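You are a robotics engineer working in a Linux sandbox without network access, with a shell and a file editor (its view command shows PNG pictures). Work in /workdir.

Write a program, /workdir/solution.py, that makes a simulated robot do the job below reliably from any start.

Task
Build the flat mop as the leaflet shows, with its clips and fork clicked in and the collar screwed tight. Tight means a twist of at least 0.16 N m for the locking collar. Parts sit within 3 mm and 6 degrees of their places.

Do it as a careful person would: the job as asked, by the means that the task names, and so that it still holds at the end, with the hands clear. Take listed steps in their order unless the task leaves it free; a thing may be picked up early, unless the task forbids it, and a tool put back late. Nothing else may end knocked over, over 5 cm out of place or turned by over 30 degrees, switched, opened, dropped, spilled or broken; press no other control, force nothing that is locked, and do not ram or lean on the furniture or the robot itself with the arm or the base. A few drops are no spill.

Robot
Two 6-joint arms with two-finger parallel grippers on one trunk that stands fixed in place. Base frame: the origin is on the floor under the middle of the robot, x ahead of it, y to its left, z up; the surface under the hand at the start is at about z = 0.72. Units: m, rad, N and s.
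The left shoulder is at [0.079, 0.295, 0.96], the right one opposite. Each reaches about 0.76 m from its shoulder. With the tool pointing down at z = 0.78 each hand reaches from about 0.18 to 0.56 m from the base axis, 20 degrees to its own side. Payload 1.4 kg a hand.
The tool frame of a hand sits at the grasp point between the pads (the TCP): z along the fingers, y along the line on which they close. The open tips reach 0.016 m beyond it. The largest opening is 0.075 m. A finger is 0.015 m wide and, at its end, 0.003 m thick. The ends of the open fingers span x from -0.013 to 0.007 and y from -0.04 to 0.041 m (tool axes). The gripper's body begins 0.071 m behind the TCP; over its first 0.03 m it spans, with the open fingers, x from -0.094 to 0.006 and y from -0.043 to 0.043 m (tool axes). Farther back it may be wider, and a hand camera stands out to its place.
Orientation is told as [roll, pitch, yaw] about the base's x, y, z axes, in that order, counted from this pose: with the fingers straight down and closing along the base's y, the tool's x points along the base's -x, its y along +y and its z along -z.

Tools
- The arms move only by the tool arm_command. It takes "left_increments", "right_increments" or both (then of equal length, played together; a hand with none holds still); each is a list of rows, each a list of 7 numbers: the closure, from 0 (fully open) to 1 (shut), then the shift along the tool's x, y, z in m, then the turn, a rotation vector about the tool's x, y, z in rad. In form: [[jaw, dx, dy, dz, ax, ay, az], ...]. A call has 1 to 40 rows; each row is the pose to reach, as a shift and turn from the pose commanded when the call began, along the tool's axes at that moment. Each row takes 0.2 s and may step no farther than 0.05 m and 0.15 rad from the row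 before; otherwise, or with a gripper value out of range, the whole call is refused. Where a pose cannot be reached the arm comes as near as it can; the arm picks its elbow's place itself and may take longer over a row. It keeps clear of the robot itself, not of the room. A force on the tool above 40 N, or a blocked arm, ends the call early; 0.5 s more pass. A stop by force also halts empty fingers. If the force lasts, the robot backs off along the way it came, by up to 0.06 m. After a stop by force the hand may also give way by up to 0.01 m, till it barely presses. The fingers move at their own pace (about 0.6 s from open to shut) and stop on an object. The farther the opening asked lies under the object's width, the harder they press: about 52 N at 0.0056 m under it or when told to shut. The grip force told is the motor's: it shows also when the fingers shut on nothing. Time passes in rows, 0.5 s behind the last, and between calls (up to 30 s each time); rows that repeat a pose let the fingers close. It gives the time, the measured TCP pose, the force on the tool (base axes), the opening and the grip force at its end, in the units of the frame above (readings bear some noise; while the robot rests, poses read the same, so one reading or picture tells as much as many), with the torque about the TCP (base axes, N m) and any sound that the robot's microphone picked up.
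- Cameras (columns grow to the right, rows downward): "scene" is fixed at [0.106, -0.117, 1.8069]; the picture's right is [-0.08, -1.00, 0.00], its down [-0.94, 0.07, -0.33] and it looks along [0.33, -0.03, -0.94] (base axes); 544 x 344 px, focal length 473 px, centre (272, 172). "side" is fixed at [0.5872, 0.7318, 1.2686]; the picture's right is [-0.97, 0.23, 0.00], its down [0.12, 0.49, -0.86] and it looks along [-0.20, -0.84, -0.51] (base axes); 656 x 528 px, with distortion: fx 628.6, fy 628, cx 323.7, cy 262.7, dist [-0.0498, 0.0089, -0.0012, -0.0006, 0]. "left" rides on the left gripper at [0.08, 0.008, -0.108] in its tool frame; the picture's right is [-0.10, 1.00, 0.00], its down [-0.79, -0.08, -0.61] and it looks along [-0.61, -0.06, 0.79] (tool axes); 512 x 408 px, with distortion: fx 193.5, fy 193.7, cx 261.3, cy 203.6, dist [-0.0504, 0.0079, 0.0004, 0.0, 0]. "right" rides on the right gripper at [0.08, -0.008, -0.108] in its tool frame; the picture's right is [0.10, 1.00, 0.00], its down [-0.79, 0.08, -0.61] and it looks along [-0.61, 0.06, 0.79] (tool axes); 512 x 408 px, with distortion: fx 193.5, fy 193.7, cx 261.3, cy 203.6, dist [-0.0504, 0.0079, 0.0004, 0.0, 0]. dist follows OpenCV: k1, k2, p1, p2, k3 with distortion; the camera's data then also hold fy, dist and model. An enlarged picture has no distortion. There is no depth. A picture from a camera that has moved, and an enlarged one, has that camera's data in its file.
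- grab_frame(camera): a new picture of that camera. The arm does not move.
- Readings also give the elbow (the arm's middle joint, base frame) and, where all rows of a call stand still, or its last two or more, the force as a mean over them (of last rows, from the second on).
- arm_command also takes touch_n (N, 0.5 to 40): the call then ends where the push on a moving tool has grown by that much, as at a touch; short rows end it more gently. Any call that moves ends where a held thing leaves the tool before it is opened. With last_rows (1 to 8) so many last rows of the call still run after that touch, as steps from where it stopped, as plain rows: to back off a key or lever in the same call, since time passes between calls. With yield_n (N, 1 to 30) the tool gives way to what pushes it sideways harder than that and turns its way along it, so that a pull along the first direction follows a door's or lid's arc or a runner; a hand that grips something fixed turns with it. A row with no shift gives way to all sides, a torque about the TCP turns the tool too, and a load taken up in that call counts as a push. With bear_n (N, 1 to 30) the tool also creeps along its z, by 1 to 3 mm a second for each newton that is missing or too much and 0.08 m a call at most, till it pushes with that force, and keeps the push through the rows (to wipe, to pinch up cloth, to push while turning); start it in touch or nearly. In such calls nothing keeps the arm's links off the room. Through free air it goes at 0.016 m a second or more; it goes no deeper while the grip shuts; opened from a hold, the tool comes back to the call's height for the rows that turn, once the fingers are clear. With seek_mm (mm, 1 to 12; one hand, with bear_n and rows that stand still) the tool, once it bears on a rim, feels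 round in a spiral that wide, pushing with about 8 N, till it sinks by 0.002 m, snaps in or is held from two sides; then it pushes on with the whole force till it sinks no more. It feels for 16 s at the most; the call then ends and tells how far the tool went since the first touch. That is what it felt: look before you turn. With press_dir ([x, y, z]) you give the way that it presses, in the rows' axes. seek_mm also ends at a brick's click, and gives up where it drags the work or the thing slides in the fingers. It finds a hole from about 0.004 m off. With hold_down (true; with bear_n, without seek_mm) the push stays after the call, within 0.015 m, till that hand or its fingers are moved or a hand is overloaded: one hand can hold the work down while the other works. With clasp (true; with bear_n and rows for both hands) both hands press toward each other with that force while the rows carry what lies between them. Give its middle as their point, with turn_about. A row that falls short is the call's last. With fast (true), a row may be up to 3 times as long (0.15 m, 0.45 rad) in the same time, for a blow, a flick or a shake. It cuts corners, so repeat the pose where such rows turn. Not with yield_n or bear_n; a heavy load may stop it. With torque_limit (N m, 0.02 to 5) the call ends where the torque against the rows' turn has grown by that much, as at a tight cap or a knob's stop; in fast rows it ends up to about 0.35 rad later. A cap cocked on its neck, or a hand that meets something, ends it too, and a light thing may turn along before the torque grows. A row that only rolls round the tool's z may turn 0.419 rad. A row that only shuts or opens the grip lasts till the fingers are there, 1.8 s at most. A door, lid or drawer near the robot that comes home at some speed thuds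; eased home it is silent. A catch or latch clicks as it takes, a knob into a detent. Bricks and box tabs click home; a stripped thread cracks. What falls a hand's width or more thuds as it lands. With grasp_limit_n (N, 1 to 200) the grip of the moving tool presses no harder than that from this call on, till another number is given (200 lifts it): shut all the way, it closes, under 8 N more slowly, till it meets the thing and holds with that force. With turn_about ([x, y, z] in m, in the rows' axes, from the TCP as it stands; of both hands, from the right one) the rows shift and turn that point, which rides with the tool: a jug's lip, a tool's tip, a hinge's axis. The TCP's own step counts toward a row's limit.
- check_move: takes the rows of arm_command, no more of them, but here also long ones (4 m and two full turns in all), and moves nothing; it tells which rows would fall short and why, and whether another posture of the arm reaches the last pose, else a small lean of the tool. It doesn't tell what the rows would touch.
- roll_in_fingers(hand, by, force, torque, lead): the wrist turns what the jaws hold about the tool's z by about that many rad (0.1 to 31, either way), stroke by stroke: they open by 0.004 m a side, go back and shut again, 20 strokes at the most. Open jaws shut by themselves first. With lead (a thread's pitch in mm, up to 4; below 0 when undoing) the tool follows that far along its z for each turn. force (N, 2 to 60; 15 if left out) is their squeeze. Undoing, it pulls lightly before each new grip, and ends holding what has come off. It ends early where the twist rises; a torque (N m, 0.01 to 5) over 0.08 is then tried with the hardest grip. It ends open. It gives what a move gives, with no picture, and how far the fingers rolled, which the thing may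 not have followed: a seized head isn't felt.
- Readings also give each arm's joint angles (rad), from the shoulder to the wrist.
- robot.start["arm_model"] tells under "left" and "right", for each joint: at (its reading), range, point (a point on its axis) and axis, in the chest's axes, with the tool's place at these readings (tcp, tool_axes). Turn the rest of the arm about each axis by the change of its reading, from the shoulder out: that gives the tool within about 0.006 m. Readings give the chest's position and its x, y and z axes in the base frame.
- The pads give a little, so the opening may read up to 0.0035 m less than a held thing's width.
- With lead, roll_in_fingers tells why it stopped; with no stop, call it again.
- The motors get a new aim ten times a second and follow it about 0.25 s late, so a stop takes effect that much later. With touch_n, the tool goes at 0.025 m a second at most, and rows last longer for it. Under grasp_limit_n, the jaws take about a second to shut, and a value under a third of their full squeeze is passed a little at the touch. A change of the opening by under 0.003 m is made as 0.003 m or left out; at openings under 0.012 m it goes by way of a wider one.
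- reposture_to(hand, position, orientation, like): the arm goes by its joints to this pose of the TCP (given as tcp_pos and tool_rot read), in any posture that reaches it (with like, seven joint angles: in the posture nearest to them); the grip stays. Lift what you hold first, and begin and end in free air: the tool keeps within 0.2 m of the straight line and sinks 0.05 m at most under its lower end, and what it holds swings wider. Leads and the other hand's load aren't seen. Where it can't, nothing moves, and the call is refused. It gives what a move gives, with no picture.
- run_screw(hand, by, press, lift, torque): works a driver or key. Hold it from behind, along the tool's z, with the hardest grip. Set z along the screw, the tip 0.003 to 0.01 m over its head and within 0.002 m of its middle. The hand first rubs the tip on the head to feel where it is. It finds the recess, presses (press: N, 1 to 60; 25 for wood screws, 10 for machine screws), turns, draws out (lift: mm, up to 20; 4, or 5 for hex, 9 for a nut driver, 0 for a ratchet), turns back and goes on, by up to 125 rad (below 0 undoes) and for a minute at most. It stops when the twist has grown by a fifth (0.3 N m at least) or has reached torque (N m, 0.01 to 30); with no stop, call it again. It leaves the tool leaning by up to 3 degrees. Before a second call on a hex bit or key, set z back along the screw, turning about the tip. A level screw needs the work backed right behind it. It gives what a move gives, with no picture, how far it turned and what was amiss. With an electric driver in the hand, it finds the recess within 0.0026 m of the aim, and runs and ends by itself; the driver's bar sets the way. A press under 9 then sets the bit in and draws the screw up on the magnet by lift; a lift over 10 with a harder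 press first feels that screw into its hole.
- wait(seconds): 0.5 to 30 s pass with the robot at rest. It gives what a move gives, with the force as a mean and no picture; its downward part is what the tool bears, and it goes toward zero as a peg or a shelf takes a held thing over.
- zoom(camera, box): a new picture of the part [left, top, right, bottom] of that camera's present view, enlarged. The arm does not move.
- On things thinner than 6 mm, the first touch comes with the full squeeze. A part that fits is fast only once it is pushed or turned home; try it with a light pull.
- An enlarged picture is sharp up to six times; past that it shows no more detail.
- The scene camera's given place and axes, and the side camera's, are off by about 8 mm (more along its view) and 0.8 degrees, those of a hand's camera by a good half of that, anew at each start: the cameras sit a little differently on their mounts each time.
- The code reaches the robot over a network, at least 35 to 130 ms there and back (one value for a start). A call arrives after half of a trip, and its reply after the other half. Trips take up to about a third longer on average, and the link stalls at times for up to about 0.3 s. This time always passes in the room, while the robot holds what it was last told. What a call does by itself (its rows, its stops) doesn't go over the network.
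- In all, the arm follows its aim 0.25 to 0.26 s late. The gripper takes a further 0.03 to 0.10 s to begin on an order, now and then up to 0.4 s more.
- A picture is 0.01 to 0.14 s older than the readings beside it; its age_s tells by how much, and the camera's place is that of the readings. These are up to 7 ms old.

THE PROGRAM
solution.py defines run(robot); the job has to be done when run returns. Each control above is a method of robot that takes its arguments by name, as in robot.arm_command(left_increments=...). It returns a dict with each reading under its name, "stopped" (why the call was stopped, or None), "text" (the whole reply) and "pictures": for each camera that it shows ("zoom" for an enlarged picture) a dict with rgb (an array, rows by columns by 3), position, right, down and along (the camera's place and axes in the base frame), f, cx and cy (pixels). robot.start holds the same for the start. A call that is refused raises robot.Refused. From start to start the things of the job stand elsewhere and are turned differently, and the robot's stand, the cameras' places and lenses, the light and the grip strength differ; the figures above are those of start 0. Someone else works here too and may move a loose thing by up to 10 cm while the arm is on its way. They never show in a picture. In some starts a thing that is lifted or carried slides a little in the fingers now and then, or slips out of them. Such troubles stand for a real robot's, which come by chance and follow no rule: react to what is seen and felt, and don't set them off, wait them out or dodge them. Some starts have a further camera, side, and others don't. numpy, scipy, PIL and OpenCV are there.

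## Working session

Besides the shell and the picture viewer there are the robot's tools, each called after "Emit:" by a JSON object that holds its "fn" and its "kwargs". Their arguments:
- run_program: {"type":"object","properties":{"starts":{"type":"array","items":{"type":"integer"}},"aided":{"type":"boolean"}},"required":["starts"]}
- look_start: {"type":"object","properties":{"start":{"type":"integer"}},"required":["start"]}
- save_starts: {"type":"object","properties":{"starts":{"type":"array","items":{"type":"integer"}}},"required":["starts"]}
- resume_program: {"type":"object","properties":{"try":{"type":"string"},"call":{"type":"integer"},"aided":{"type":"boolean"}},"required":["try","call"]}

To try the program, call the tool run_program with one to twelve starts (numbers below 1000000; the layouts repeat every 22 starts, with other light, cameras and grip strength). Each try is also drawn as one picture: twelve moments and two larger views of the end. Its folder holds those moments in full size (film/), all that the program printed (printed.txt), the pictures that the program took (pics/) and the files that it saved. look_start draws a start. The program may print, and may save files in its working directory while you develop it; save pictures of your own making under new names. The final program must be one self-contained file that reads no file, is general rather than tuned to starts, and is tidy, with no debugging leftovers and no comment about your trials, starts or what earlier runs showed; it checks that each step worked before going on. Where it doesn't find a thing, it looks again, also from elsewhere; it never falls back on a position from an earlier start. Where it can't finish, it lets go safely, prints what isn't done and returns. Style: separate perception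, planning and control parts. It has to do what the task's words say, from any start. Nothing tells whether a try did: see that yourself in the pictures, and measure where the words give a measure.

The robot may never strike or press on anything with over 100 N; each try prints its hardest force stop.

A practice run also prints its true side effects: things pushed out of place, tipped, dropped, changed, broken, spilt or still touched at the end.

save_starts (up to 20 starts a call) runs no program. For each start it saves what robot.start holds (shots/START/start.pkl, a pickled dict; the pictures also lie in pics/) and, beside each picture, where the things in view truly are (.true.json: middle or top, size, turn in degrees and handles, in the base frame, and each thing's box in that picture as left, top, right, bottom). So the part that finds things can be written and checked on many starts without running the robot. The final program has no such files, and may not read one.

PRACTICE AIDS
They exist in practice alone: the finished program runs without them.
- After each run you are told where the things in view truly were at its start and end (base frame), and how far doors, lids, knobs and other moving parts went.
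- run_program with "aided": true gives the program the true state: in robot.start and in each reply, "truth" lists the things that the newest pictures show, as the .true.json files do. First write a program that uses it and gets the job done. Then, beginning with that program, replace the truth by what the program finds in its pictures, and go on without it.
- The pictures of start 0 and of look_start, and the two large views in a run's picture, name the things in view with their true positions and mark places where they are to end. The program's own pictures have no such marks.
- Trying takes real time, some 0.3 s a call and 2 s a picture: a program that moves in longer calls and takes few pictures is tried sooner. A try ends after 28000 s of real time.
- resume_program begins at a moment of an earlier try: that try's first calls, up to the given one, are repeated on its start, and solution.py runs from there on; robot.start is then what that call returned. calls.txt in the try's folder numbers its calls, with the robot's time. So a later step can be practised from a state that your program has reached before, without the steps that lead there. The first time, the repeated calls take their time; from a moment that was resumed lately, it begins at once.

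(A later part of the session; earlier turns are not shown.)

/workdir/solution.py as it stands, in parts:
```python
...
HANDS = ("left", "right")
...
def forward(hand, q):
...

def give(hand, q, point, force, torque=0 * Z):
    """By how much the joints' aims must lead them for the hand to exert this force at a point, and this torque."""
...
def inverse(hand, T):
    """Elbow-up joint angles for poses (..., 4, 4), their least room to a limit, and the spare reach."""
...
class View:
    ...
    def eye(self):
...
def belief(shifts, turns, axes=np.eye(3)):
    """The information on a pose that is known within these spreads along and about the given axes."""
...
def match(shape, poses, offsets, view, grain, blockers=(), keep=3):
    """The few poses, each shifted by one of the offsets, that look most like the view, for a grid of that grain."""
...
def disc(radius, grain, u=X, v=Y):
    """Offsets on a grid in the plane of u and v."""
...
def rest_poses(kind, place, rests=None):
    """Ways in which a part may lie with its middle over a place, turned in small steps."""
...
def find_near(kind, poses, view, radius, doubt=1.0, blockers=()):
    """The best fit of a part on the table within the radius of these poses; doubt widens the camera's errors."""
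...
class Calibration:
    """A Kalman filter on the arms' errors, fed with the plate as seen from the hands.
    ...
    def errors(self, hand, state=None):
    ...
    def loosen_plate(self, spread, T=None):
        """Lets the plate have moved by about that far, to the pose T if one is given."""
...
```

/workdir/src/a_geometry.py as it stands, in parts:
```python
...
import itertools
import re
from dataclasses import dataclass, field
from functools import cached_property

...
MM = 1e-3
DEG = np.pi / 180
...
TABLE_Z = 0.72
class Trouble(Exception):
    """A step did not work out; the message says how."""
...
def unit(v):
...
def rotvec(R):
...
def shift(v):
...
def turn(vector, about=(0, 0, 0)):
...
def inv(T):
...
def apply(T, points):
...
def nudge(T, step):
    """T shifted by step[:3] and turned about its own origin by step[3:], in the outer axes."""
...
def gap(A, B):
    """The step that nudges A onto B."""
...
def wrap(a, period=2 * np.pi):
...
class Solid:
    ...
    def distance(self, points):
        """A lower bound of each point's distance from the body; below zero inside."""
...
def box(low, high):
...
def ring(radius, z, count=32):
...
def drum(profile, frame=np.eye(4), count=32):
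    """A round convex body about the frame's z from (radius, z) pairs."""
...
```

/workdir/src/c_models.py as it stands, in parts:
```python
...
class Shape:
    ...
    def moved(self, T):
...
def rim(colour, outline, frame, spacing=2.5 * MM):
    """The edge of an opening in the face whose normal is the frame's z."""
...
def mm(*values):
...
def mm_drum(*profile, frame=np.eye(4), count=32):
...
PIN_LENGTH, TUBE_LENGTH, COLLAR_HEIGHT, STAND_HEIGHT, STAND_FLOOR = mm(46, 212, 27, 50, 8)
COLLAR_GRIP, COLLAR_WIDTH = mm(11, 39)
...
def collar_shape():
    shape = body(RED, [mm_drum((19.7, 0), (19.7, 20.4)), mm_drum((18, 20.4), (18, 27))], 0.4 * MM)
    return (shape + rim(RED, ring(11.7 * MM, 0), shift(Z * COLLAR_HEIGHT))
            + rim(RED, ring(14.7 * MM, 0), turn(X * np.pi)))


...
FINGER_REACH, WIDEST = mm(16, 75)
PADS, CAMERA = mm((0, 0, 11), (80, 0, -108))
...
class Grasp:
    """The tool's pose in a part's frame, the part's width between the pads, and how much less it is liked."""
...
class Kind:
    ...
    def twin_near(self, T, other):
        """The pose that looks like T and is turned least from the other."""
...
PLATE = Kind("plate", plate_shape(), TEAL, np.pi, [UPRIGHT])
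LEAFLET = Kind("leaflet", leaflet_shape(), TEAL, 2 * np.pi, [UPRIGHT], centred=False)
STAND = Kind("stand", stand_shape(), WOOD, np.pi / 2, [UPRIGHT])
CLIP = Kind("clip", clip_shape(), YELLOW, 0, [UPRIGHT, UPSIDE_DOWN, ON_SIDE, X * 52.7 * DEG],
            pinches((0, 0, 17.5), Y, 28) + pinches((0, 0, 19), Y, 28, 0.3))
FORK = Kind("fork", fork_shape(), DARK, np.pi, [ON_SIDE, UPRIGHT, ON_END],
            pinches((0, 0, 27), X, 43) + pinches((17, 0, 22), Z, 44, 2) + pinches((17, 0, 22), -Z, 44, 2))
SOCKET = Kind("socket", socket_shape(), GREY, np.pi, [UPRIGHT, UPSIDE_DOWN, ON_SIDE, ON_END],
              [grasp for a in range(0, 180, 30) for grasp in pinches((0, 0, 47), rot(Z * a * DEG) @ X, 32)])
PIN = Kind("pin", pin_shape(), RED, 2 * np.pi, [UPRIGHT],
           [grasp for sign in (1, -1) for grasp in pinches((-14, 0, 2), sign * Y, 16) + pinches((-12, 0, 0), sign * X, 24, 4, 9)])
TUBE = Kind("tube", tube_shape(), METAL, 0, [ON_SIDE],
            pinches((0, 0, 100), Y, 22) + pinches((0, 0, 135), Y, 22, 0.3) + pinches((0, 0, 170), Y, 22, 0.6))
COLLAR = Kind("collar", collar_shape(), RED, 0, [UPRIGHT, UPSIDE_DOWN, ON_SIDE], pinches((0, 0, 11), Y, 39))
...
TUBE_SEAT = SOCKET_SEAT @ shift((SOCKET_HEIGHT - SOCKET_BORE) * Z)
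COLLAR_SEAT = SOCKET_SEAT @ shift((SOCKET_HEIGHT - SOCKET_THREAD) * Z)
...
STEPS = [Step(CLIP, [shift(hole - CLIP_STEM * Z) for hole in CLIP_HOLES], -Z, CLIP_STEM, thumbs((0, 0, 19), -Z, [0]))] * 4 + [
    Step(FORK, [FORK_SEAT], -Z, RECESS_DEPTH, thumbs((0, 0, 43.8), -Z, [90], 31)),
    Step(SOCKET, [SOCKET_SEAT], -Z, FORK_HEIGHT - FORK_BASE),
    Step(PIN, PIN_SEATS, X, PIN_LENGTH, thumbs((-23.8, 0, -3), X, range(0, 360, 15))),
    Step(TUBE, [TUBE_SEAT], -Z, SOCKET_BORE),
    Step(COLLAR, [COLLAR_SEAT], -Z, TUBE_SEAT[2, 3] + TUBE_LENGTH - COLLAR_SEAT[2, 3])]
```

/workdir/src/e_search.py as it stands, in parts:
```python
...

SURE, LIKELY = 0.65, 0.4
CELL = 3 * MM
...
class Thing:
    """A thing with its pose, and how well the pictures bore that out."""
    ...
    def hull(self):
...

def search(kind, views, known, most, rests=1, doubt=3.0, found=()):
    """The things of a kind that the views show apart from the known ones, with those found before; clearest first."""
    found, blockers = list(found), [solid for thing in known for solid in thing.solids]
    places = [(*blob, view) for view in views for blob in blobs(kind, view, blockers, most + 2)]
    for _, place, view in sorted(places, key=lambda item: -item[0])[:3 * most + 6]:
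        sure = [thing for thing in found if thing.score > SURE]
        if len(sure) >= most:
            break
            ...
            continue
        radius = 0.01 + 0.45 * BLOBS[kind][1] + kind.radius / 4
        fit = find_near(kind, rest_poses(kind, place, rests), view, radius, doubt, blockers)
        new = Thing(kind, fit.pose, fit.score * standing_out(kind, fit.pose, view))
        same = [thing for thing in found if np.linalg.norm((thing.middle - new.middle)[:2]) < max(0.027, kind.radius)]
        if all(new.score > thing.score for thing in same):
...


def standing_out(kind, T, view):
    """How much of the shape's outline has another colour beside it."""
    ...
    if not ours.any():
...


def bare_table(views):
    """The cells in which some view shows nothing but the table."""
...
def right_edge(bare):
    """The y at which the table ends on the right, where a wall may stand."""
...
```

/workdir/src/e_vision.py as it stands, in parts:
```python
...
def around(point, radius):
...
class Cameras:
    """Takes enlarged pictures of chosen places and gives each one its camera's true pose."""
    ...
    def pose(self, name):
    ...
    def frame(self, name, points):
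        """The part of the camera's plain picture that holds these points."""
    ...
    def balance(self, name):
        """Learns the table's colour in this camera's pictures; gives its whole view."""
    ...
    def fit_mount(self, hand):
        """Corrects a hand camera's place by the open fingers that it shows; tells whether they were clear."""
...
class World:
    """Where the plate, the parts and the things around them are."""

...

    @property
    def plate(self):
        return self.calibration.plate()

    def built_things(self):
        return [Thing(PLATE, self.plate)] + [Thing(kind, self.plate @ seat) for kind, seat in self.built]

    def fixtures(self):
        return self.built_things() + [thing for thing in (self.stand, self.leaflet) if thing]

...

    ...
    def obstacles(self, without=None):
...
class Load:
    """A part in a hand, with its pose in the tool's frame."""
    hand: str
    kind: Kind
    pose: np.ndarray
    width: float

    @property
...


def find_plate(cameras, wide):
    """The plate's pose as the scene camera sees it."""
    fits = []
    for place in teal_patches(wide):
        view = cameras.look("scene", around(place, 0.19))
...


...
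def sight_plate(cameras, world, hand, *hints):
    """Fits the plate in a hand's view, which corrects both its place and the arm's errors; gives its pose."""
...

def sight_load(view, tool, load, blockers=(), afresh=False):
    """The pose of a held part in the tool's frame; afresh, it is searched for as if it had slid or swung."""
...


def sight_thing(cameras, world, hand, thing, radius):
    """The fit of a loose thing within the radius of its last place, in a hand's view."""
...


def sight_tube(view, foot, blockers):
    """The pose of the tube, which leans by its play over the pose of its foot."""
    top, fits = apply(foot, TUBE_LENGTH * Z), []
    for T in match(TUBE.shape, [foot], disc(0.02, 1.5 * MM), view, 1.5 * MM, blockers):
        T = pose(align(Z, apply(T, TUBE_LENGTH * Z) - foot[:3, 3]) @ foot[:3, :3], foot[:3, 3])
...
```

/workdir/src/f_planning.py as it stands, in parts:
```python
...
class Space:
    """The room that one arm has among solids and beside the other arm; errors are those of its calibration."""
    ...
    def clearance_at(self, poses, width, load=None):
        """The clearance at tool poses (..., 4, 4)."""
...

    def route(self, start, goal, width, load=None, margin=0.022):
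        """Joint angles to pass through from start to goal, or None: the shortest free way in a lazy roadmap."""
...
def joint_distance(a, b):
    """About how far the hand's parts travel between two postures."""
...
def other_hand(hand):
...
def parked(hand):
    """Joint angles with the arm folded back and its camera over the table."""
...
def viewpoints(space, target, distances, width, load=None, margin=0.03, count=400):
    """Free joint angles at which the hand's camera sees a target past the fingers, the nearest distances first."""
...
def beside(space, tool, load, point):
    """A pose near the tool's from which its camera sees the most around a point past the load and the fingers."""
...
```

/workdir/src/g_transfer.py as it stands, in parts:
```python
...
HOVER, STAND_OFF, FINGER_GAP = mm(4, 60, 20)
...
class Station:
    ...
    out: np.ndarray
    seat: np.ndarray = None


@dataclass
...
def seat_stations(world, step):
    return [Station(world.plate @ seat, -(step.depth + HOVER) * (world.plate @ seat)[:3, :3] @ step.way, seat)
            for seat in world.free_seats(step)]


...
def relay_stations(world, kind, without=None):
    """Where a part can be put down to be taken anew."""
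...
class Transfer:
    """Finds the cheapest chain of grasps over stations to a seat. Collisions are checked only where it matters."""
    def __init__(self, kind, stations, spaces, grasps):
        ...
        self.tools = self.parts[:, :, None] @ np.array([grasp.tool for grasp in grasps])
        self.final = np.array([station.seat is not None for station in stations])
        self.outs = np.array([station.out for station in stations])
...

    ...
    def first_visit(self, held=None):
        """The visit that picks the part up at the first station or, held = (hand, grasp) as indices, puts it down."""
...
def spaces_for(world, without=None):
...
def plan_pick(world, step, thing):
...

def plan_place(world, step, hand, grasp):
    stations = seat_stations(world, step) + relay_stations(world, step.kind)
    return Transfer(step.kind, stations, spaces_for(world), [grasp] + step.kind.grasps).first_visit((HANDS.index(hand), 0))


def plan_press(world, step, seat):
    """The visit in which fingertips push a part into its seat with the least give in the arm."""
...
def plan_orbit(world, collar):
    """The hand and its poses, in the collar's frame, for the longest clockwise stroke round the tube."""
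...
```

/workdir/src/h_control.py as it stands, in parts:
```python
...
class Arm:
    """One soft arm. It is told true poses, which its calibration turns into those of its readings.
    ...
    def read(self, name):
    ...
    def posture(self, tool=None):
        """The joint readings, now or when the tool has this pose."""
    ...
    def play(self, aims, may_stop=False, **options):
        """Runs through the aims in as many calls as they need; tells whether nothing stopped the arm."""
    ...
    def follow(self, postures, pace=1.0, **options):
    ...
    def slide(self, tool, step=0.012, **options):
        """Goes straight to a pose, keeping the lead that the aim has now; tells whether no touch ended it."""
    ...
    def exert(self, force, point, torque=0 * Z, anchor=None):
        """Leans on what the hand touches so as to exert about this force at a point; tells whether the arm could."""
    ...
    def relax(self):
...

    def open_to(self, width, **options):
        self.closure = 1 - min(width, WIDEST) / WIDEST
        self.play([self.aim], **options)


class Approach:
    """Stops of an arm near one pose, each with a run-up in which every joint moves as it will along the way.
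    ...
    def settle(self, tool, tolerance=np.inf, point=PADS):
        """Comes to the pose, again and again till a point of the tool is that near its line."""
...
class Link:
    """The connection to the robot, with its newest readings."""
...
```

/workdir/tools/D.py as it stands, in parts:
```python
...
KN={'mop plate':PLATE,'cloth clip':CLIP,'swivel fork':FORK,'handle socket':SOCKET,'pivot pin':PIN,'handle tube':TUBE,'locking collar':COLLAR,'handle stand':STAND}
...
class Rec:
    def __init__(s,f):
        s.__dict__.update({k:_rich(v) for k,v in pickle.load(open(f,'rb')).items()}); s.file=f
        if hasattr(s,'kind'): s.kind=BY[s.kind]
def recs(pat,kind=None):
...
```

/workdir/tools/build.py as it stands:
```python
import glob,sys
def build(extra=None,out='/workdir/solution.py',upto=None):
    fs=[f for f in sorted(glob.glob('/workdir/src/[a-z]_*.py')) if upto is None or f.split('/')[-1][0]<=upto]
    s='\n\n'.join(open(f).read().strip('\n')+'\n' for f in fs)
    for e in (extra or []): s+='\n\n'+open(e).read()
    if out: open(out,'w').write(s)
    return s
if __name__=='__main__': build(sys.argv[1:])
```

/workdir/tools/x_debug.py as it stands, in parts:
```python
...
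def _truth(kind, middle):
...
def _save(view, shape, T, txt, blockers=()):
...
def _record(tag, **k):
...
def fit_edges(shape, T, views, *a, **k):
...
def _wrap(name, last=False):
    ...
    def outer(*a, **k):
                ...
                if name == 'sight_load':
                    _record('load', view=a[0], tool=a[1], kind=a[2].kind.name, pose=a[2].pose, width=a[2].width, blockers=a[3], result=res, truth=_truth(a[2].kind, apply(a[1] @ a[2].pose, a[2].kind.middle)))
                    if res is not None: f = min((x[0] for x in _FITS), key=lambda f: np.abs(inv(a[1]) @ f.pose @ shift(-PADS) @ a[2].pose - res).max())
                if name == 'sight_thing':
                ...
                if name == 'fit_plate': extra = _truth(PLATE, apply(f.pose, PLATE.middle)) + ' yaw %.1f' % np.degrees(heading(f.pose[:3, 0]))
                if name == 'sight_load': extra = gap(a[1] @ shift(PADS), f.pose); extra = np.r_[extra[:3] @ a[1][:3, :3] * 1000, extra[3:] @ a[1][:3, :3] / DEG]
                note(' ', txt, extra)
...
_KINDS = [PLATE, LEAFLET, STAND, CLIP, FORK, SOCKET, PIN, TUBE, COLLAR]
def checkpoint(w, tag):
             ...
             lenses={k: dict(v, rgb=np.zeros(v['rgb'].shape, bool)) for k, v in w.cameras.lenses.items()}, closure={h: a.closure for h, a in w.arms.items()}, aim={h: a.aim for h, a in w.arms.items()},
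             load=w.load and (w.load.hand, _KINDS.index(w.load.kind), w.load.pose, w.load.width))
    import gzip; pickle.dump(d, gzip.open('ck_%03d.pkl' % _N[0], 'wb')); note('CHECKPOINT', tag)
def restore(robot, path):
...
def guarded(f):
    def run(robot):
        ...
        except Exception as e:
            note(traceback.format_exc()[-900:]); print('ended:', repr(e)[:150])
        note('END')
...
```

```bash
cd /workdir; python - <<'E'
import re
def sub(f,a,b,n=1):
    s=open(f).read(); assert s.count(a)>=1,(f,a); assert n!=1 or s.count(a)==1,(f,a,s.count(a)); open(f,'w').write(s.replace(a,b))
sub('src/c_models.py','''mm_drum((19.7, 0), (19.7, 20.4)), mm_drum((18, 20.4), (18, 27))], 0.4 * MM)
    return (shape + rim(RED, ring(11.7 * MM, 0)''','''mm_drum((19.6, 0), (19.6, 20.4)), mm_drum((18.1, 20.4), (18.1, 27))], 1 * MM)
    return (shape + rim(RED, ring(12.3 * MM, 0)''')
sub('src/a_geometry.py','import re\n','import re\nfrom contextlib import contextmanager, suppress\n')
sub('src/e_vision.py','''    """A part in a hand, with its pose in the tool's frame."""
    hand: str
    kind: Kind
    pose: np.ndarray
    width: float
''','''    """A part in a hand, with its poses in the tool's frame: as last seen, and as it was gripped or has slid to."""
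    hand: str
    kind: Kind
    width: float
    pose: np.ndarray
    gripped: np.ndarray
    troubles: int = 0
''')
s=open('src/e_vision.py').read()
a=s.index('def sight_load('); b=s.index('def sight_thing(')
s=s[:a]+'''def sight_load(view, tool, load, blockers=()):
    """The load as a view shows it in the fingers, where it may have slid or swung."""
    pads, held = tool @ shift(PADS), shift(-PADS) @ load.gripped
    shape = load.kind.shape.moved(held)
    prior = belief(mm(2, 0.5, 2), np.array([0.7, 0.7, 0.7]) * DEG, tool[:3, :3])
    kept = fit_edges(shape, tool @ load.pose @ inv(held), [view], prior, 2.5 * MM, blockers, pads)
    swung = [pads @ turn(Y * a * DEG) for a in range(-42, 43, 6)]
    starts = match(shape, swung, disc(0.014, 2 * MM, tool[:3, 0], tool[:3, 2]), view, 2 * MM, blockers)
    prior = belief(mm(3, 0.5, 3), np.array([0.7, 3, 0.7]) * DEG, tool[:3, :3])
    slid = max((fit_edges(shape, T, [view], prior, 3 * MM, blockers) for T in starts), key=lambda fit: fit.score, default=kept)
    note("   slid?", kept.score, slid.score, gap(pads, slid.pose)[:3] @ tool[:3, :3] * 1000, gap(pads, slid.pose)[3:] @ tool[:3, 1] / DEG)
    fit = slid if slid.score > kept.score + 0.15 else kept
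    if fit.score < 0.35:
        raise Trouble(f"the {load.kind.name} is not seen in the fingers")
    seen = inv(tool) @ fit.pose @ held
    return replace(load, pose=seen, gripped=load.gripped if fit is kept else seen)


'''+s[b:]
s+='''

def sight_seated(view, step, seat, blockers):
    """The fit of a part in its seat or anywhere on the last of its way there."""
    kind, way = step.kind, seat[:3, :3] @ step.way
    rolled = [seat @ turn(X * a * DEG) for a in (range(-40, 41, 10) if kind is PIN else [0])]
    starts = match(kind.shape, rolled, np.outer(np.arange(-min(step.depth, 0.04), 2 * MM, 1.5 * MM), way), view, 1.5 * MM, blockers)
    prior = belief(2 * MM, np.array([10 if kind is PIN else 2, 2, 2]) * DEG, seat[:3, :3])
    fit = fit_edges(kind.shape, seat, [view], prior, 2.5 * MM, blockers)
    for T in starts:
        other = fit_edges(kind.shape, T, [view], prior, 2.5 * MM, blockers)
        fit = other if other.score > fit.score + 0.05 else fit
    return fit
'''
s=s.replace('''    top, fits = apply(foot, TUBE_LENGTH * Z), []
''','''    fits = []
''')
open('src/e_vision.py','w').write(s)
sub('src/a_geometry.py','dataclass, field','dataclass, field, replace')

# search on top of the plate or the stand
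sub('src/e_search.py','''        fit = find_near(kind, rest_poses(kind, place, rests), view, radius, doubt, blockers)
''','''        poses = [shift(floor_at(known, place) * Z) @ T for T in rest_poses(kind, place, rests)]
        fit = find_near(kind, poses, view, radius, doubt, blockers)
''')
sub('src/e_search.py','''def search(kind''','''def floor_at(things, place):
    """The height over the table of what a part lies on at a place."""
    hulls = [thing.hull for thing in things if thing.kind in (PLATE, STAND)]
    return max((hull.high[2] - TABLE_Z for hull in hulls if hull.distance(np.r_[place[:2], hull.high[2] - MM]) < 0), default=0)


def search(kind''')
E
cat > src/i_worker.py <<'E'
# =============================================================================
# Control: looking around, taking and putting down
# =============================================================================

class Worker:
    """Moves the arms among the things on the table and keeps the world up to date."""

    def __init__(self, robot):
        self.link, calibration = Link(robot), Calibration()
        self.arms = {hand: Arm(self.link, hand, calibration) for hand in HANDS}
        self.cameras, self.world = Cameras(self.link, self.arms), World(calibration)
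        self.load = None
        self.unknown, self.mistaken = [], []

    def space(self, hand):
        return Space(hand, self.world.calibration.errors(hand), self.world.obstacles() + self.unknown,
                     self.arms[other_hand(hand)].joints)

    def cargo(self, hand):
        return self.load.cloud if self.load and self.load.hand == hand else None

    def travel(self, hand, joints):
        arm = self.arms[hand]
        route = self.space(hand).route(arm.joints, joints, arm.width, self.cargo(hand))
        if route is None:
            raise Trouble(f"the {hand} arm finds no free way")
        arm.travel(route)

    def park(self, *hands):
        for hand in hands:
            if joint_distance(self.arms[hand].joints, parked(hand)) > 0.03:
                self.travel(hand, parked(hand))

    def go(self, hand, tool):
        self.park(other_hand(hand))
        self.travel(hand, inverse(hand, tool)[0])

    def wake(self):
        """Parks the arms over whatever lies below them, and fits the cameras and the arms to the scene."""
        world, cameras = self.world, self.cameras
        for hand, arm in self.arms.items():
            self.unknown = [box((0.3, -1, 0), (1, 1, min(arm.tool[2, 3] - 0.03, 0.99)))]
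            world.wall = min(-0.62, arm.tool[1, 3] - 0.1)
            if arm.width < WIDEST - 2 * MM:
                arm.open_to(WIDEST)
            self.park(hand)
        wide = {name: cameras.balance(name) for name in cameras.lenses}["scene"]
        world.calibration.loosen_plate(0, find_plate(cameras, wide))
        mounted = {hand: cameras.fit_mount(hand) for hand in HANDS}
        seen = world.plate
        for hand in HANDS:
            sight_plate(cameras, world, hand, 0.05)
        cameras.mounts["scene"] = shift((world.plate - seen)[:3, 3]) @ cameras.mounts["scene"]
        wide.camera = cameras.pose("scene")
        world.leaflet = next(iter(search(LEAFLET, [wide], world.built_things(), 1, doubt=10)), None)
        tiles = cameras.tiles("scene")
        world.wall = right_edge(bare_table(tiles))
        world.stand = next(iter(search(STAND, tiles, world.fixtures(), 1, doubt=6)), None)
        self.unknown = [box((0.15, -1, 0), (1, 1, TABLE_Z + 0.085))]
        if world.stand:
            self.unknown.append(drum(((0.04, 0), (0.04, 0.23)), world.stand.pose, 12))
        for hand in HANDS:
            self.calibrate(hand, mounted[hand])
        self.unknown = []

    def calibrate(self, hand, mounted):
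        """Looks at the plate from postures that differ as much as they can."""
        arm = self.arms[hand]
        self.park(other_hand(hand))
        choices = viewpoints(self.space(hand), self.world.plate[:3, 3], (0.25, 0.3, 0.36, 0.43, 0.5), WIDEST)
        visited = [arm.joints]
        for _ in range(4 if choices else 0):
            visited.append(max(choices, key=lambda q: min(np.linalg.norm(q - other) for other in visited)))
            with suppress(Trouble):
                self.travel(hand, visited[-1])
                mounted = mounted or self.cameras.fit_mount(hand)
                sight_plate(self.cameras, self.world, hand, 0.03 if len(visited) < 4 else 0.012)

    def outlooks(self):
        """Sets of views of the table, from the scene camera first and then from elsewhere."""
        views = self.cameras.tiles("scene")
        self.world.bare = bare_table(views)
        yield views
        for hand in HANDS[::-1]:
            yield self.cameras.tiles(hand)

    def survey(self, kinds, rests=1):
        """Finds the plate, the stand and the loose parts of these kinds, in the first so many of their rests."""
        world, cameras = self.world, self.cameras
        self.park(*HANDS)
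        seen = PLATE.twin_near(find_plate(cameras, cameras.look("scene")), world.plate)
        world.loose, world.stand = [], None
        world.calibration.loosen_plate(0.02, seen)
        sight_plate(cameras, world, "left" if self.cargo("right") is not None else "right", 0.03)
        correction = gap(seen, world.plate) * (1, 1, 1, 0, 0, 1)
        cameras.mounts["scene"] = nudge(shift(seen[:3, 3]), correction) @ shift(-seen[:3, 3]) @ cameras.mounts["scene"]
        wanted = [kind for kind in (STAND, TUBE, CLIP, COLLAR, PIN, FORK, SOCKET) if kind in kinds or kind is STAND]
        found = {kind: [] for kind in wanted}
        for views in self.outlooks():
            known = world.built_things() + [world.leaflet] * bool(world.leaflet)
            for kind in wanted:
                count = max(kinds.count(kind), 1)
                if kind is TUBE and found[STAND]:
                    found[TUBE] = find_tube(views, found[STAND][0], known, rests != 1)
                elif sum(thing.score > GOOD for thing in found[kind]) < count:
                    found[kind] = search(kind, views, known, count, rests, found=found[kind], mistaken=self.mistaken)
                known += [thing for thing in found[kind][:count] if thing.score > FAINT]
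            world.stand = next((thing for thing in known if thing.kind is STAND), None)
            world.loose = [thing for thing in known if thing.kind in kinds and thing in found[thing.kind]]
            if world.stand and sum(thing.score > GOOD for thing in world.loose) == len(kinds):
                break

    def pick(self, visit, thing):
        """Takes a part as a visit says, after a close look at it; tells whether it lay as the visit supposed."""
        arm, planned = self.arms[visit.hand], thing.pose
        self.park(other_hand(arm.hand))
        arm.open_to(visit.grasp.width + FINGER_GAP)
        hover = visit.tool @ shift(-STAND_OFF * Z)
        self.go(arm.hand, hover)
        approach = Approach(arm, hover, hover[:3, 2])
        approach.settle(hover)
        try:
            thing.pose = thing.kind.twin_near(sight_thing(self.cameras, self.world, arm.hand, thing, 0.02).pose, planned)
        except Trouble:
            self.mistaken.append(thing)
            raise
        tool = thing.pose @ inv(planned) @ visit.tool
        change = gap(visit.tool, tool)
        if np.linalg.norm(change[:3]) > 10 * MM or np.linalg.norm(change[3:]) > 6 * DEG:
            return False
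        approach.settle(tool @ shift(-STAND_OFF * Z), 1 * MM)
        with arm.way_back(visit.grasp.width + FINGER_GAP):
            arm.slide(tool, 0.006)
            note("pick miss", gap(tool, arm.tool)[:3] * 1000)
            if np.linalg.norm(gap(arm.tool, tool)[:3]) > 5 * MM:
                raise Trouble(f"the fingers met something on the way to the {thing.kind.name}")
            off = gap(shift(PADS), inv(arm.tool) @ tool @ shift(PADS)) * (1, 0, 1, 0, 1, 0)
            arm.open_to(0)
            if abs(arm.width + 1.5 * MM - visit.grasp.width) > 5 * MM:
                raise Trouble(f"the fingers missed the {thing.kind.name}")
        self.world.loose.remove(thing)
        in_hand = nudge(shift(PADS), off) @ shift(-PADS) @ inv(visit.grasp.tool)
        self.load = Load(arm.hand, thing.kind, visit.grasp.width, in_hand, in_hand)
        arm.slide(shift(visit.station.out) @ arm.tool, 0.008)
        self.check_load()
        return True

    def holds(self):
        return self.load is not None and abs(self.arms[self.load.hand].width + 1.5 * MM - self.load.width) < 8 * MM

    def check_load(self, also=()):
        """Measures how the part sits in the fingers; gives the view, which also holds the further points."""
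        load, arm = self.load, self.arms[self.load.hand]
        if not self.holds():
            raise Trouble(f"the {load.kind.name} has slipped out of the fingers")
        corners = apply(arm.tool @ load.pose, load.kind.hull.corners)
        view = self.cameras.look(load.hand, np.vstack([around(point, 0.012) for point in (*corners, *also)]))
        self.load = sight_load(view, arm.tool, load, self.world.blockers())
        return view

    def let_go(self):
        """Opens the fingers and draws them back; gives the part's pose."""
        load, self.load = self.load, None
        arm = self.arms[load.hand]
        part = arm.tool @ load.pose
        arm.open_to(load.width + FINGER_GAP * 0.8)
        arm.slide(arm.tool @ shift(-STAND_OFF * Z), 0.008)
        return part

    def put_down(self, visit):
        """Sets the held part down at a station on the way, and looks where it has come to lie."""
        arm = self.arms[visit.hand]
        self.go(arm.hand, shift(visit.station.out) @ visit.tool)
        with suppress(Trouble):
            self.check_load()
        tool = visit.pose @ inv(self.load.pose)
        Approach(arm, tool, -Z).settle(shift(0.01 * Z) @ tool, 2 * MM)
        arm.slide(shift(-3 * MM * Z) @ tool, 0.002)
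        note("down", gap(tool, arm.tool)[:3] * 1000, arm.push)
        arm.relax()
        thing = Thing(self.load.kind, visit.pose)
        self.let_go()
        self.world.loose.append(thing)
        thing.pose = sight_thing(self.cameras, self.world, arm.hand, thing, 0.01).pose
        return thing
E
cat > src/j_fitter.py <<'E'
# =============================================================================
# Control: fitting the parts
# =============================================================================

HOPS = [mm((0, 0), (1.4, 0), (-1.4, 0)), mm((0, 0), (2.8, 0), (-2.8, 0), (0, 1.3), (0, -1.3)),
        mm((1.4, 1.3), (-1.4, -1.3), (1.4, -1.3), (-1.4, 1.3))]
SNAP, POP = "snap", "pop"


class Fitter(Worker):
    """Puts parts into their seats."""

    def lacking(self, step, seat):
        """How far the held part still has to go to a seat's pose, by the arm's readings."""
        return (seat - self.arms[self.load.hand].tool @ self.load.pose)[:3, 3] @ seat[:3, :3] @ step.way

    def advance(self, step, seat, depth, pace=0.003):
        """Moves the held part along its way till it should have entered that deep; gives how deep it has."""
        arm, way = self.arms[self.load.hand], seat[:3, :3] @ step.way
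        arm.slide(shift((self.lacking(step, seat) - step.depth + depth) * way) @ arm.tool, pace)
        return step.depth - self.lacking(step, seat)

    def line_up(self, step, visit, tolerance=0.55 * MM):
        """Brings the held part by sight to just before its seat; gives the seat's pose and the approach."""
        arm, before, seat = self.arms[visit.hand], shift(-(step.depth + HOVER) * step.way), visit.pose
        tip = step.way * (step.kind.hull.corners @ step.way).max()
        way = seat[:3, :3] @ step.way
        target = shift(-6 * MM * way) @ seat @ before @ inv(self.load.pose)
        self.go(arm.hand, shift(-0.008 * way) @ target)
        approach = Approach(arm, target, way)
        for attempt in range(5):
            approach.settle(target, 0.45 * MM if attempt else np.inf, apply(self.load.pose, tip))
            close_up = self.check_load(also=[apply(seat @ before, tip) + 0.012 * way])
            plate = sight_plate(self.cameras, self.world, arm.hand, 0 if attempt else 0.01, [close_up], self.load)
            part = arm.tool @ self.load.pose
            seat = step.kind.twin_near(plate @ visit.station.seat, part)
            target = seat @ before @ inv(self.load.pose)
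            miss = apply(inv(seat @ before) @ part, tip) - tip
            aside, lean = np.linalg.norm(np.cross(miss, step.way)), np.linalg.norm(gap(part, seat)[3:])
            note("line", attempt, miss * 1000, gap(part, seat)[3:] / DEG)
            if not self.space(arm.hand).admits(seat @ inv(self.load.pose), self.load.width):
                raise Trouble(f"the {step.kind.name} has slid too far in the fingers")
            if aside < tolerance * (1 + attempt / 4) and lean < 1.5 * DEG and abs(miss @ step.way) < 2 * MM:
                break
        return seat, approach

    def line_up_collar(self, step, visit):
        """Brings the collar over the tube, whose top it would hide from there and is so seen from beside it."""
        arm, before = self.arms[visit.hand], shift((step.depth + HOVER) * Z)
        top = apply(self.world.plate @ TUBE_SEAT, TUBE_LENGTH * Z)
        look = beside(self.space(arm.hand), visit.pose @ before @ inv(self.load.pose), self.load, top)
        self.go(arm.hand, shift(0.01 * Z) @ look)
        approach = Approach(arm, look, -Z)
        approach.settle(look)
        view = self.check_load(also=[top - 0.04 * Z, *around(top, 0.015)])
        blockers = Thing(COLLAR, arm.tool @ self.load.pose).solids
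        plate = sight_plate(self.cameras, self.world, arm.hand, 0.01, (), self.load)
        view.camera = self.cameras.pose(arm.hand)
        seat = COLLAR.twin_near(sight_tube(view, plate @ TUBE_SEAT, blockers) @ inv(TUBE_SEAT) @ COLLAR_SEAT, visit.pose)
        target = seat @ before @ inv(self.load.pose)
        arm.slide(shift(0.008 * Z) @ target)
        approach.settle(target, 0.5 * MM)
        return seat, approach

    def probe(self, step, seat):
        """Tells whether the held part goes into the opening that it stands before."""
        arm, way = self.arms[self.load.hand], seat[:3, :3] @ step.way
        for depth in mm(15, 30, 41, 53) if step.kind is COLLAR else mm(12):
            entered = self.advance(step, seat, depth)
            note("IN", step.kind.name, "entered", entered * 1000, "of", depth * 1000, arm.push)
            if entered < depth - 5 * MM and step.kind is not PIN:
                arm.exert(4 * way, apply(arm.tool, PADS))
                entered = step.depth - self.lacking(step, seat)
                note("  nudged", entered * 1000, arm.push)
            if entered < depth - 6.5 * MM:
                return False
        return True

    def enter(self, step, visit):
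        """Feels for the opening: a part that lands on the rim is lifted and tried a little aside. Gives the seat."""
        arm = self.arms[visit.hand]
        for hops in HOPS:
            seat, approach = (self.line_up_collar if step.kind is COLLAR else self.line_up)(step, visit)
            start = arm.tool
            sideways = np.c_[unit(np.cross(start[:3, 1], approach.way)), start[:3, 1]]
            for hop in hops:
                if hop.any():
                    note("hop", hop * 1000)
                    approach.settle(shift(sideways @ hop) @ start, 0.5 * MM)
                with arm.way_back():
                    if self.probe(step, seat):
                        return seat
                arm.relax()
                arm.slide(shift(-0.004 * approach.way) @ start, 0.004)
            self.world.calibration.loosen_plate(2 * MM)
        raise Trouble(f"the {step.kind.name} does not go in")

    def bear(self, arm, point, forces):
        """Presses down harder and harder till there is a click."""
        for force in forces:
            if arm.clicked() or not arm.exert(-force * Z, apply(arm.tool, point)):
                break
            note("PRESS", force, apply(arm.tool, point) * 1000, arm.push, arm.heard)
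        arm.relax()

    def press(self, step, seat, short=0.0):
        """Pushes a part that lies that far short of its seat home with the fingertips; tells whether it clicked."""
        visit = plan_press(self.world, step, seat)
        arm, on_plate = self.arms[visit.hand], inv(self.world.plate) @ visit.tool
        way = visit.pose[:3, :3] @ step.way
        self.park(other_hand(arm.hand))
        arm.open_to(visit.grasp.width)
        self.go(arm.hand, shift(0.025 * Z - (short + 0.015) * way) @ visit.tool)
        approach = Approach(arm, visit.tool, way)
        approach.settle(shift(0.012 * Z - (short + 0.013) * way) @ visit.tool)
        tool = sight_plate(self.cameras, self.world, arm.hand, 0.01) @ on_plate
        approach.settle(shift(-(short + 0.012) * way) @ tool, 1 * MM)
        arm.heard = []
        with arm.way_back():
            arm.slide(shift(4 * MM * way) @ tool, 0.003)
            note("pushed", gap(tool, arm.tool)[:3] * 1000, arm.push)
            if step.kind is not PIN:
                self.bear(arm, FINGER_REACH * Z, (8, 16, 22, 28, 34))
        arm.slide(shift(-0.025 * way) @ arm.tool, 0.008)
        return arm.clicked()

    def insert(self, step, visit):
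        """Takes the held part to its seat, pushes it in and lets it go; tells whether it clicked."""
        arm = self.arms[visit.hand]
        arm.heard = []
        seat = self.enter(step, visit)
        way, depth = seat[:3, :3] @ step.way, step.depth - (0.022 if step.kind is COLLAR else 0)
        try:
            if self.lacking(step, seat) > 2 * MM:
                self.advance(step, seat, depth + 2 * MM, 0.005 if step.kind is COLLAR else 0.003)
            note("LACK", self.lacking(step, seat) * 1000, arm.push)
            if step.kind in (CLIP, FORK):
                self.bear(arm, PADS, (9, 14, 18))
            else:
                arm.exert((2 if step.kind is PIN else 5) * way, apply(arm.tool, PADS))
                note("LACK", self.lacking(step, seat) * 1000, arm.push, arm.heard)
                arm.relax()
        except Trouble as trouble:
            print(trouble)
            arm.relax()
        self.let_go()
        self.world.built.append((step.kind, visit.station.seat))
        return arm.clicked()

    def inspect(self, step, seat, hand):
        """How a hand's camera sees a fitted part: its pose in its seat's frame, and the fit's score."""
        self.world.calibration.loosen_plate(3 * MM)
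        T = sight_plate(self.cameras, self.world, hand, 0.02) @ seat
        corners = apply(T, step.kind.hull.corners)
        view = self.cameras.look(hand, np.vstack([around(corner, 0.012) for corner in corners]))
        others = [solid.moved(T @ inv(seat) @ at) for kind, at in [(PLATE, np.eye(4))] + self.world.built if at is not seat
                  for solid in kind.shape.solids]
        fit = sight_seated(view, step, T, others + [solid for thing in self.world.loose for solid in thing.solids])
        _seated(view, step, T, fit, others)
        return inv(T) @ fit.pose, fit.score

    def square_pin(self, visit):
        """Pinches the pin's head once more, which turns it flat."""
        arm, tool = self.arms[visit.hand], visit.station.seat @ visit.grasp.tool
        self.park(other_hand(arm.hand))
        arm.open_to(visit.grasp.width + FINGER_GAP)
        hover = self.world.plate @ tool @ shift(-0.03 * Z)
        self.go(arm.hand, hover)
        approach = Approach(arm, hover, hover[:3, 2])
        approach.settle(hover)
        tool = sight_plate(self.cameras, self.world, arm.hand, 0.01) @ tool
        approach.settle(tool @ shift(-0.012 * Z), 0.6 * MM)
        with arm.way_back(visit.grasp.width + FINGER_GAP):
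            arm.slide(tool, 0.004)
            arm.open_to(0)
            arm.open_to(visit.grasp.width + FINGER_GAP * 0.8)
        arm.slide(arm.tool @ shift(-STAND_OFF * Z), 0.008)

    def fit(self, step, visit):
        """Puts the held part into its seat and sees to it that it is home."""
        kind, seat = step.kind, visit.station.seat
        clicked = self.insert(step, visit)
        off, score = self.inspect(step, seat, visit.hand)
        if kind in (CLIP, FORK) and not clicked:
            clicked = self.press(step, seat)
            if not clicked:
                self.world.built.pop()
                raise Trouble(f"the {kind.name} does not click")
        for _ in range(3 if kind is PIN else 0):
            short, roll = -off[0, 3], wrap(rotvec(off[:3, :3])[0], np.pi / 2)
            if short > 1.8 * MM:
                self.press(step, seat, short)
            elif abs(roll) < 4 * DEG:
                break
            self.square_pin(visit)
            off, score = self.inspect(step, seat, visit.hand)
E
cat > src/k_screw.py <<'E'
# =============================================================================
# Control: screwing the collar tight
# =============================================================================

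SCREW_PRESS, TWIST_RISING, TWIST_AIM, MOST_TURNS = 5.0, 0.09, 0.225, 6


class Screwing:
    """Strokes of one hand round the tube. The first is made in the air, to learn what the aims must lead by.

    The torque read during the free strokes is the joints' friction; what comes on top of it is the collar's twist.
    """

    def __init__(self, worker):
        self.worker, self.world = worker, worker.world
        self.collar = COLLAR_SEAT @ shift(5 * MM * Z)
        hand, self.orbit = plan_orbit(self.world, self.world.plate @ self.collar)
        self.arm, self.leads, self.friction = worker.arms[hand], [], []
        self.approach = None

    def sight(self):
        """The tool's poses along the stroke, after a look at the plate."""
        self.world.calibration.loosen_plate(2 * MM)
        return sight_plate(self.worker.cameras, self.world, self.arm.hand, 0.01) @ self.collar @ self.orbit

    def rehearse(self):
        arm, tools = self.arm, self.world.plate @ self.collar @ self.orbit
        self.worker.park(other_hand(arm.hand))
        arm.open_to(COLLAR_WIDTH + FINGER_GAP + 8 * MM)
        self.worker.go(arm.hand, tools[0] @ shift(-0.04 * Z))
        tools = self.sight()
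        arm.slide(tools[0], 0.006)
        self.approach = Approach(arm, tools[0], tools[1, :3, 3] - tools[0, :3, 3])
        self.approach.settle(tools[0], 1 * MM)
        self.leads = [self.approach.leads[-1]]
        for tool in tools[1:]:
            aim = arm.posture(tool) + np.mean(self.leads[-2:], axis=0)
            arm.play([forward(arm.hand, aim)] * 3)
            self.leads.append(aim - arm.posture())
        sight_plate(self.worker.cameras, self.world, arm.hand, 0.01)
        self.turn_back(tools)

    def turn_back(self, tools):
        self.arm.follow([self.arm.posture(tool) for tool in (*tools[::-4], tools[0])])

    def stroke(self):
        """Grips the collar, turns it as far as the hand can and lets it go; gives the last twist felt."""
        arm, tools = self.arm, self.sight()
        self.approach.settle(tools[0], 0.8 * MM)
        centre, marks = apply(tools[0], PADS), np.arange(len(tools))
        aims = np.array([q + lead + give(arm.hand, q, centre, -SCREW_PRESS * Z)
                         for q, lead in zip(map(arm.posture, tools), self.leads)])
        friction = np.convolve(np.pad(np.mean(self.friction, axis=0), 2, "edge"), np.ones(5) / 5, "valid") if self.friction else None
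        arm.heard, torques, twists, at = [], [], [0.0], 0.0
        try:
            arm.open_to(0)
            if abs(arm.width + 1.5 * MM - COLLAR_WIDTH) > 3 * MM:
                raise Trouble("the fingers missed the collar")
            arm.follow([aims[0]], 0.3)
            while at < marks[-1] - 0.01 and np.mean(twists[-3:]) < TWIST_AIM and not arm.heard:
                at = min(at + (1 / 3 if max(twists[-2:]) > TWIST_RISING or at < 0.9 else 1), marks[-1])
                arm.play([forward(arm.hand, [np.interp(at, marks, column) for column in aims.T])] * 4)
                lever = np.cross(arm.tool[:3, 3] - centre, arm.read("wrist_force"))
                torques.append((at, arm.read("torque")[2] + lever[2]))
                twists.append(0.0 if friction is None else torques[-1][1] - np.interp(at, marks, friction))
                _turned(self, at, torques[-1][1], twists[-1], centre)
            if arm.heard and not arm.clicked():
                arm.relax()
                self.worker.bear(arm, PADS, (8, 14, 18))
        finally:
            arm.relax()
            arm.open_to(COLLAR_WIDTH + FINGER_GAP)
        if max(np.convolve(twists, np.ones(3) / 3)) < TWIST_RISING:
            self.friction.append(np.interp(marks, *np.transpose(torques)))
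        self.turn_back(tools[:int(at) + 1])
        return max(np.mean(twists[-3:]), TWIST_AIM * bool(arm.heard))

    def run(self):
        """Turns the collar till it is tight."""
        self.rehearse()
        try:
            for _ in range(int(MOST_TURNS * 60 / (len(self.orbit) - 1)) + 1):
                if self.stroke() >= TWIST_AIM:
                    return
            raise Trouble("the collar does not get tight")
        finally:
            self.arm.slide(self.arm.tool @ shift(-0.045 * Z), 0.006)
E
cat > src/l_main.py <<'E'
def note(*a): pass
# =============================================================================
# Control: the whole job
# =============================================================================

ATTEMPTS = 8


class Builder(Fitter):
    """Works through the leaflet's steps, and takes up again what went wrong."""

    def missing(self):
        """The kinds of the parts that should lie loose."""
        return [step.kind for step in STEPS[len(self.world.built) + bool(self.load):]]

    def choose(self, step):
        """The loose part to take next for a step, and the visit that takes it."""
        things = [thing for thing in self.world.loose if thing.kind is step.kind]
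        if not things:
            raise Trouble(f"no {step.kind.name} is in sight")
        for thing in sorted(things, key=lambda thing: -thing.score):
            with suppress(Trouble):
                return plan_pick(self.world, step, thing), thing
        raise Trouble(f"no hand can take the {step.kind.name}")

    def work(self, step):
        """Brings a part to its seat, with as many new grips as that needs."""
        for _ in range(10):
            if self.load is None and not self.pick(*self.choose(step)):
                continue
            visit = plan_place(self.world, step, self.load)
            if visit.station.seat is not None:
                checkpoint(self, "holding")
                return self.fit(step, visit)
            self.put_down(visit).score = 1.0
        raise Trouble(f"the {step.kind.name} does not get to its seat")

    def recover(self):
        """Looks at everything anew; a part that gives trouble twice is put down, to be taken afresh."""
        if not self.holds():
            self.load = None
        self.survey(self.missing(), None)
        if self.load:
            self.load.troubles += 1
            if self.load.troubles > 1:
                self.put_down(plan_aside(self.world, self.load))

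    def persist(self, task, done=lambda: False):
        for attempt in range(ATTEMPTS):
            try:
                if attempt:
                    self.recover()
                return done() or task()
            except Trouble as trouble:
                print(f"Trying again: {trouble}.")
                note("TROUBLE", trouble)
                checkpoint(self, "trouble")
        raise Trouble("too much went wrong")

    def build(self):
        if not self.world.loose and not self.world.built:
            self.wake()
            self.persist(lambda: self.survey(self.missing()))
        while len(self.world.built) < len(STEPS):
            count = len(self.world.built)
            checkpoint(self, f"step {count}")
            self.persist(lambda: self.work(STEPS[count]), lambda: len(self.world.built) > count)
        checkpoint(self, "screw")
        self.persist(lambda: Screwing(self).run())
        self.park(*HANDS)


def run(robot):
    Builder(robot).build()
E
rm src/j_main.py
python - <<'E'
def sub(f,a,b,n=1):
    s=open(f).read(); assert s.count(a)>=1,(f,a); assert n!=1 or s.count(a)==1,(f,a,s.count(a)); open(f,'w').write(s.replace(a,b))
sub('src/h_control.py','''    def open_to(self, width, **options):
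        self.closure = 1 - min(width, WIDEST) / WIDEST
        self.play([self.aim], **options)
''','''    def open_to(self, width):
        self.closure = 1 - min(width, WIDEST) / WIDEST
        self.play([self.aim])

    def clicked(self):
        return any("snap" in sound or "click" in sound for sound in self.heard[-1:])

    @contextmanager
    def way_back(self, width=None):
        """If the work within fails, the hand goes back to where it is now, first opening to the width if one is given."""
        start = self.tool
        try:
            yield
        except Trouble:
            self.relax()
            if width:
                self.open_to(width)
            self.slide(start, 0.006)
            raise
''')
sub('src/j_fitter.py','SNAP, POP = "snap", "pop"\n','')
sub('src/f_planning.py','''    def route(self''','''    def admits(self, tool, width):
        """Whether the hand can be at a pose, if only just."""
        return inverse(self.hand, tool)[2] > 0 and self.clearance_at(tool, width) > -2 * MM

    def route(self''')
sub('src/g_transfer.py','''def plan_place(world, step, hand, grasp):
    stations = seat_stations(world, step) + relay_stations(world, step.kind)
    return Transfer(step.kind, stations, spaces_for(world), [grasp] + step.kind.grasps).first_visit((HANDS.index(hand), 0))
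''','''def plan_place(world, step, load):
    stations, grasps = seat_stations(world, step) + relay_stations(world, step.kind), [load.grasp] + step.kind.grasps
    return Transfer(step.kind, stations, spaces_for(world), grasps).first_visit((HANDS.index(load.hand), 0))


def plan_aside(world, load):
    """The visit that puts a held part down on any free place."""
    stations = [replace(station, final=True) for station in relay_stations(world, load.kind)]
    return Transfer(load.kind, stations, spaces_for(world), [load.grasp]).first_visit((HANDS.index(load.hand), 0))
''')
sub('src/g_transfer.py','''    seat: np.ndarray = None
''','''    seat: np.ndarray = None
    final: bool = False
''')
sub('src/g_transfer.py','@ step.way, seat)','@ step.way, seat, True)')
sub('src/g_transfer.py','np.array([station.seat is not None for station in stations])','np.array([station.final for station in stations])')
sub('src/e_vision.py','''    @property
    def cloud(self):
        return apply(self.pose, self.kind.cloud)
''','''    @property
    def cloud(self):
        return apply(self.pose, self.kind.cloud)

    @property
    def grasp(self):
        return Grasp(inv(self.pose), self.width)
''')
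sub('src/e_search.py','SURE, LIKELY = 0.65, 0.4','SURE, GOOD, LIKELY, FAINT = 0.65, 0.45, 0.4, 0.25')
sub('src/e_search.py','''def search(kind, views, known, most, rests=1, doubt=3.0, found=()):
    """The things of a kind that the views show apart from the known ones, with those found before; clearest first."""''','''def search(kind, views, known, most, rests=1, doubt=3.0, found=(), mistaken=()):
    """The things of a kind that the views show apart from the known ones, with those found before; clearest first.

    A find counts less where one has proved mistaken before.
    """''')
sub('src/e_search.py','''        same = [thing''','''        new.score *= 0.6 ** sum(old.kind is kind and np.linalg.norm(old.middle - new.middle) < 0.02 for old in mistaken)
        same = [thing''')
sub('src/e_search.py','''def standing_out(''','''def find_tube(views, stand, known, may_lie):
    """The tube: in its stand, unless it may have been dropped and is seen lying."""
    lying = search(TUBE, views, known, 1) if may_lie else []
    upright = Thing(TUBE, stand.pose @ shift(STAND_FLOOR * Z), SURE)
    return [max(lying + [upright], key=lambda thing: thing.score)]


def standing_out(''')
s=open('tools/x_debug.py').read()
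s=s.replace("load=w.load and (w.load.hand, _KINDS.index(w.load.kind), w.load.pose, w.load.width))","load=w.load and (w.load.hand, _KINDS.index(w.load.kind), w.load.width, w.load.pose, w.load.gripped))")
s=s.replace("pose=a[2].pose, width=a[2].width, blockers=a[3], result=res,","pose=a[2].pose, gripped=a[2].gripped, width=a[2].width, blockers=a[3], result=res and res.pose,")
s=s.replace("@ shift(-PADS) @ a[2].pose - res).max())","@ shift(-PADS) @ a[2].gripped - res.pose).max())")
s=s.replace("extra = np.r_[extra[:3] @ a[1][:3, :3] * 1000, extra[3:] @ a[1][:3, :3] / DEG]","extra = str(np.r_[extra[:3] @ a[1][:3, :3] * 1000, extra[3:] @ a[1][:3, :3] / DEG]) + ' ' + _truth(a[2].kind, apply(f.pose @ shift(-PADS) @ a[2].gripped, a[2].kind.middle))")
s+='''
def _seated(view, step, T, fit, others):
    _save(view, step.kind.shape, fit.pose, 'seated %.2f' % fit.score, others); _record('seated', view=view, kind=step.kind.name, T=T, result=fit.pose, blockers=others)
    note("SEATED", step.kind.name, gap(np.eye(4), inv(T) @ fit.pose) * np.r_[[1000] * 3, [1 / DEG] * 3], fit.score, _truth(step.kind, apply(T, step.kind.middle)))
def _turned(s, at, torque, twist, centre):
    d = {KN.get(t['name']): t for t in s.arm.link.readings.get('truth', [])}
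    note('  t %.1f %.3f tw %.3f' % (at, torque, twist), 'F', s.arm.push, 'off', (apply(s.arm.tool, PADS) - centre) * 1000, ' '.join('%s %s' % (k.name[:2], d[k]['yaw']) for k in (COLLAR, SOCKET, FORK, PLATE) if k in d), d[COLLAR]['centre'][2] if COLLAR in d else '')
_print = print
def print(*a, **k):
    if 'file' in k: return _print(*a, **k)
    note('PRINT', *a)
_search = search
def search(kind, views, *a, **k):
    r = _search(kind, views, *a, **k); note('  search', kind.name, np.array([t.score for t in r])); return r
_tiles = Cameras.tiles
def _tiles_logged(self, name):
    v = _tiles(self, name); _record('tiles', views=v, name=name); return v
Cameras.tiles = _tiles_logged
'''
s=s.replace("note(traceback.format_exc()[-900:]); print('ended:', repr(e)[:150])","note(traceback.format_exc()[-1500:]); _print('ended:', repr(e)[:150])")
open('tools/x_debug.py','w').write(s)
open('tools/x_full.py','w').write("run = guarded(run)\n")
s=open('tools/D.py').read().replace("if hasattr(s,'kind')","if isinstance(getattr(s,'kind',0),str)"); open('tools/D.py','w').write(s)
E
grep -n "FORK, \[FORK_SEAT\|Step(SOCKET" src/c_models.py; python tools/build.py tools/x_debug.py tools/x_full.py; python -m pyflakes solution.py 2>/dev/null | head; cd /tmp && python -c "
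import sys; sys.path.insert(0,'/workdir'); import solution"; cd /workdir; tools/py tools/p1.py 1 2
```

```text
288:    Step(FORK, [FORK_SEAT], -Z, RECESS_DEPTH, thumbs((0, 0, 43.8), -Z, [90], 31)),
289:    Step(SOCKET, [SOCKET_SEAT], -Z, FORK_HEIGHT - FORK_BASE),
1 10s cl:r11,r11 cl:l0,l0 cl:r26,r26 cl:r22,r22 fo:l-14,l-14,l-41,l48 so:r0,r0 pi:r0,r0 tu:r-22,r-22 co:r-3,r-3,r-48,r-48
2 no stand
```

```bash
cd /workdir; sed -i 's/self.put_down(visit).score = 1.0/self.put_down(visit)/' src/l_main.py
cat > tools/mk.sh <<'E'
#!/bin/bash
# tools/mk.sh [checkpoint]  -> debug build
cd /workdir
cat > tools/x_full.py <<F
@guarded
def run(robot):
    w = restore(robot, '/workdir/runs/$1') if robot.start['time'] > 1 else Builder(robot)
    ${2:-w.build()}
F
python tools/build.py tools/x_debug.py tools/x_full.py
cd /tmp && python -c "
import sys; sys.path.insert(0,'/workdir'); import solution"
E
chmod +x tools/mk.sh; tools/mk.sh 020_start0/ck_535.pkl
```

```text
(no output)
```

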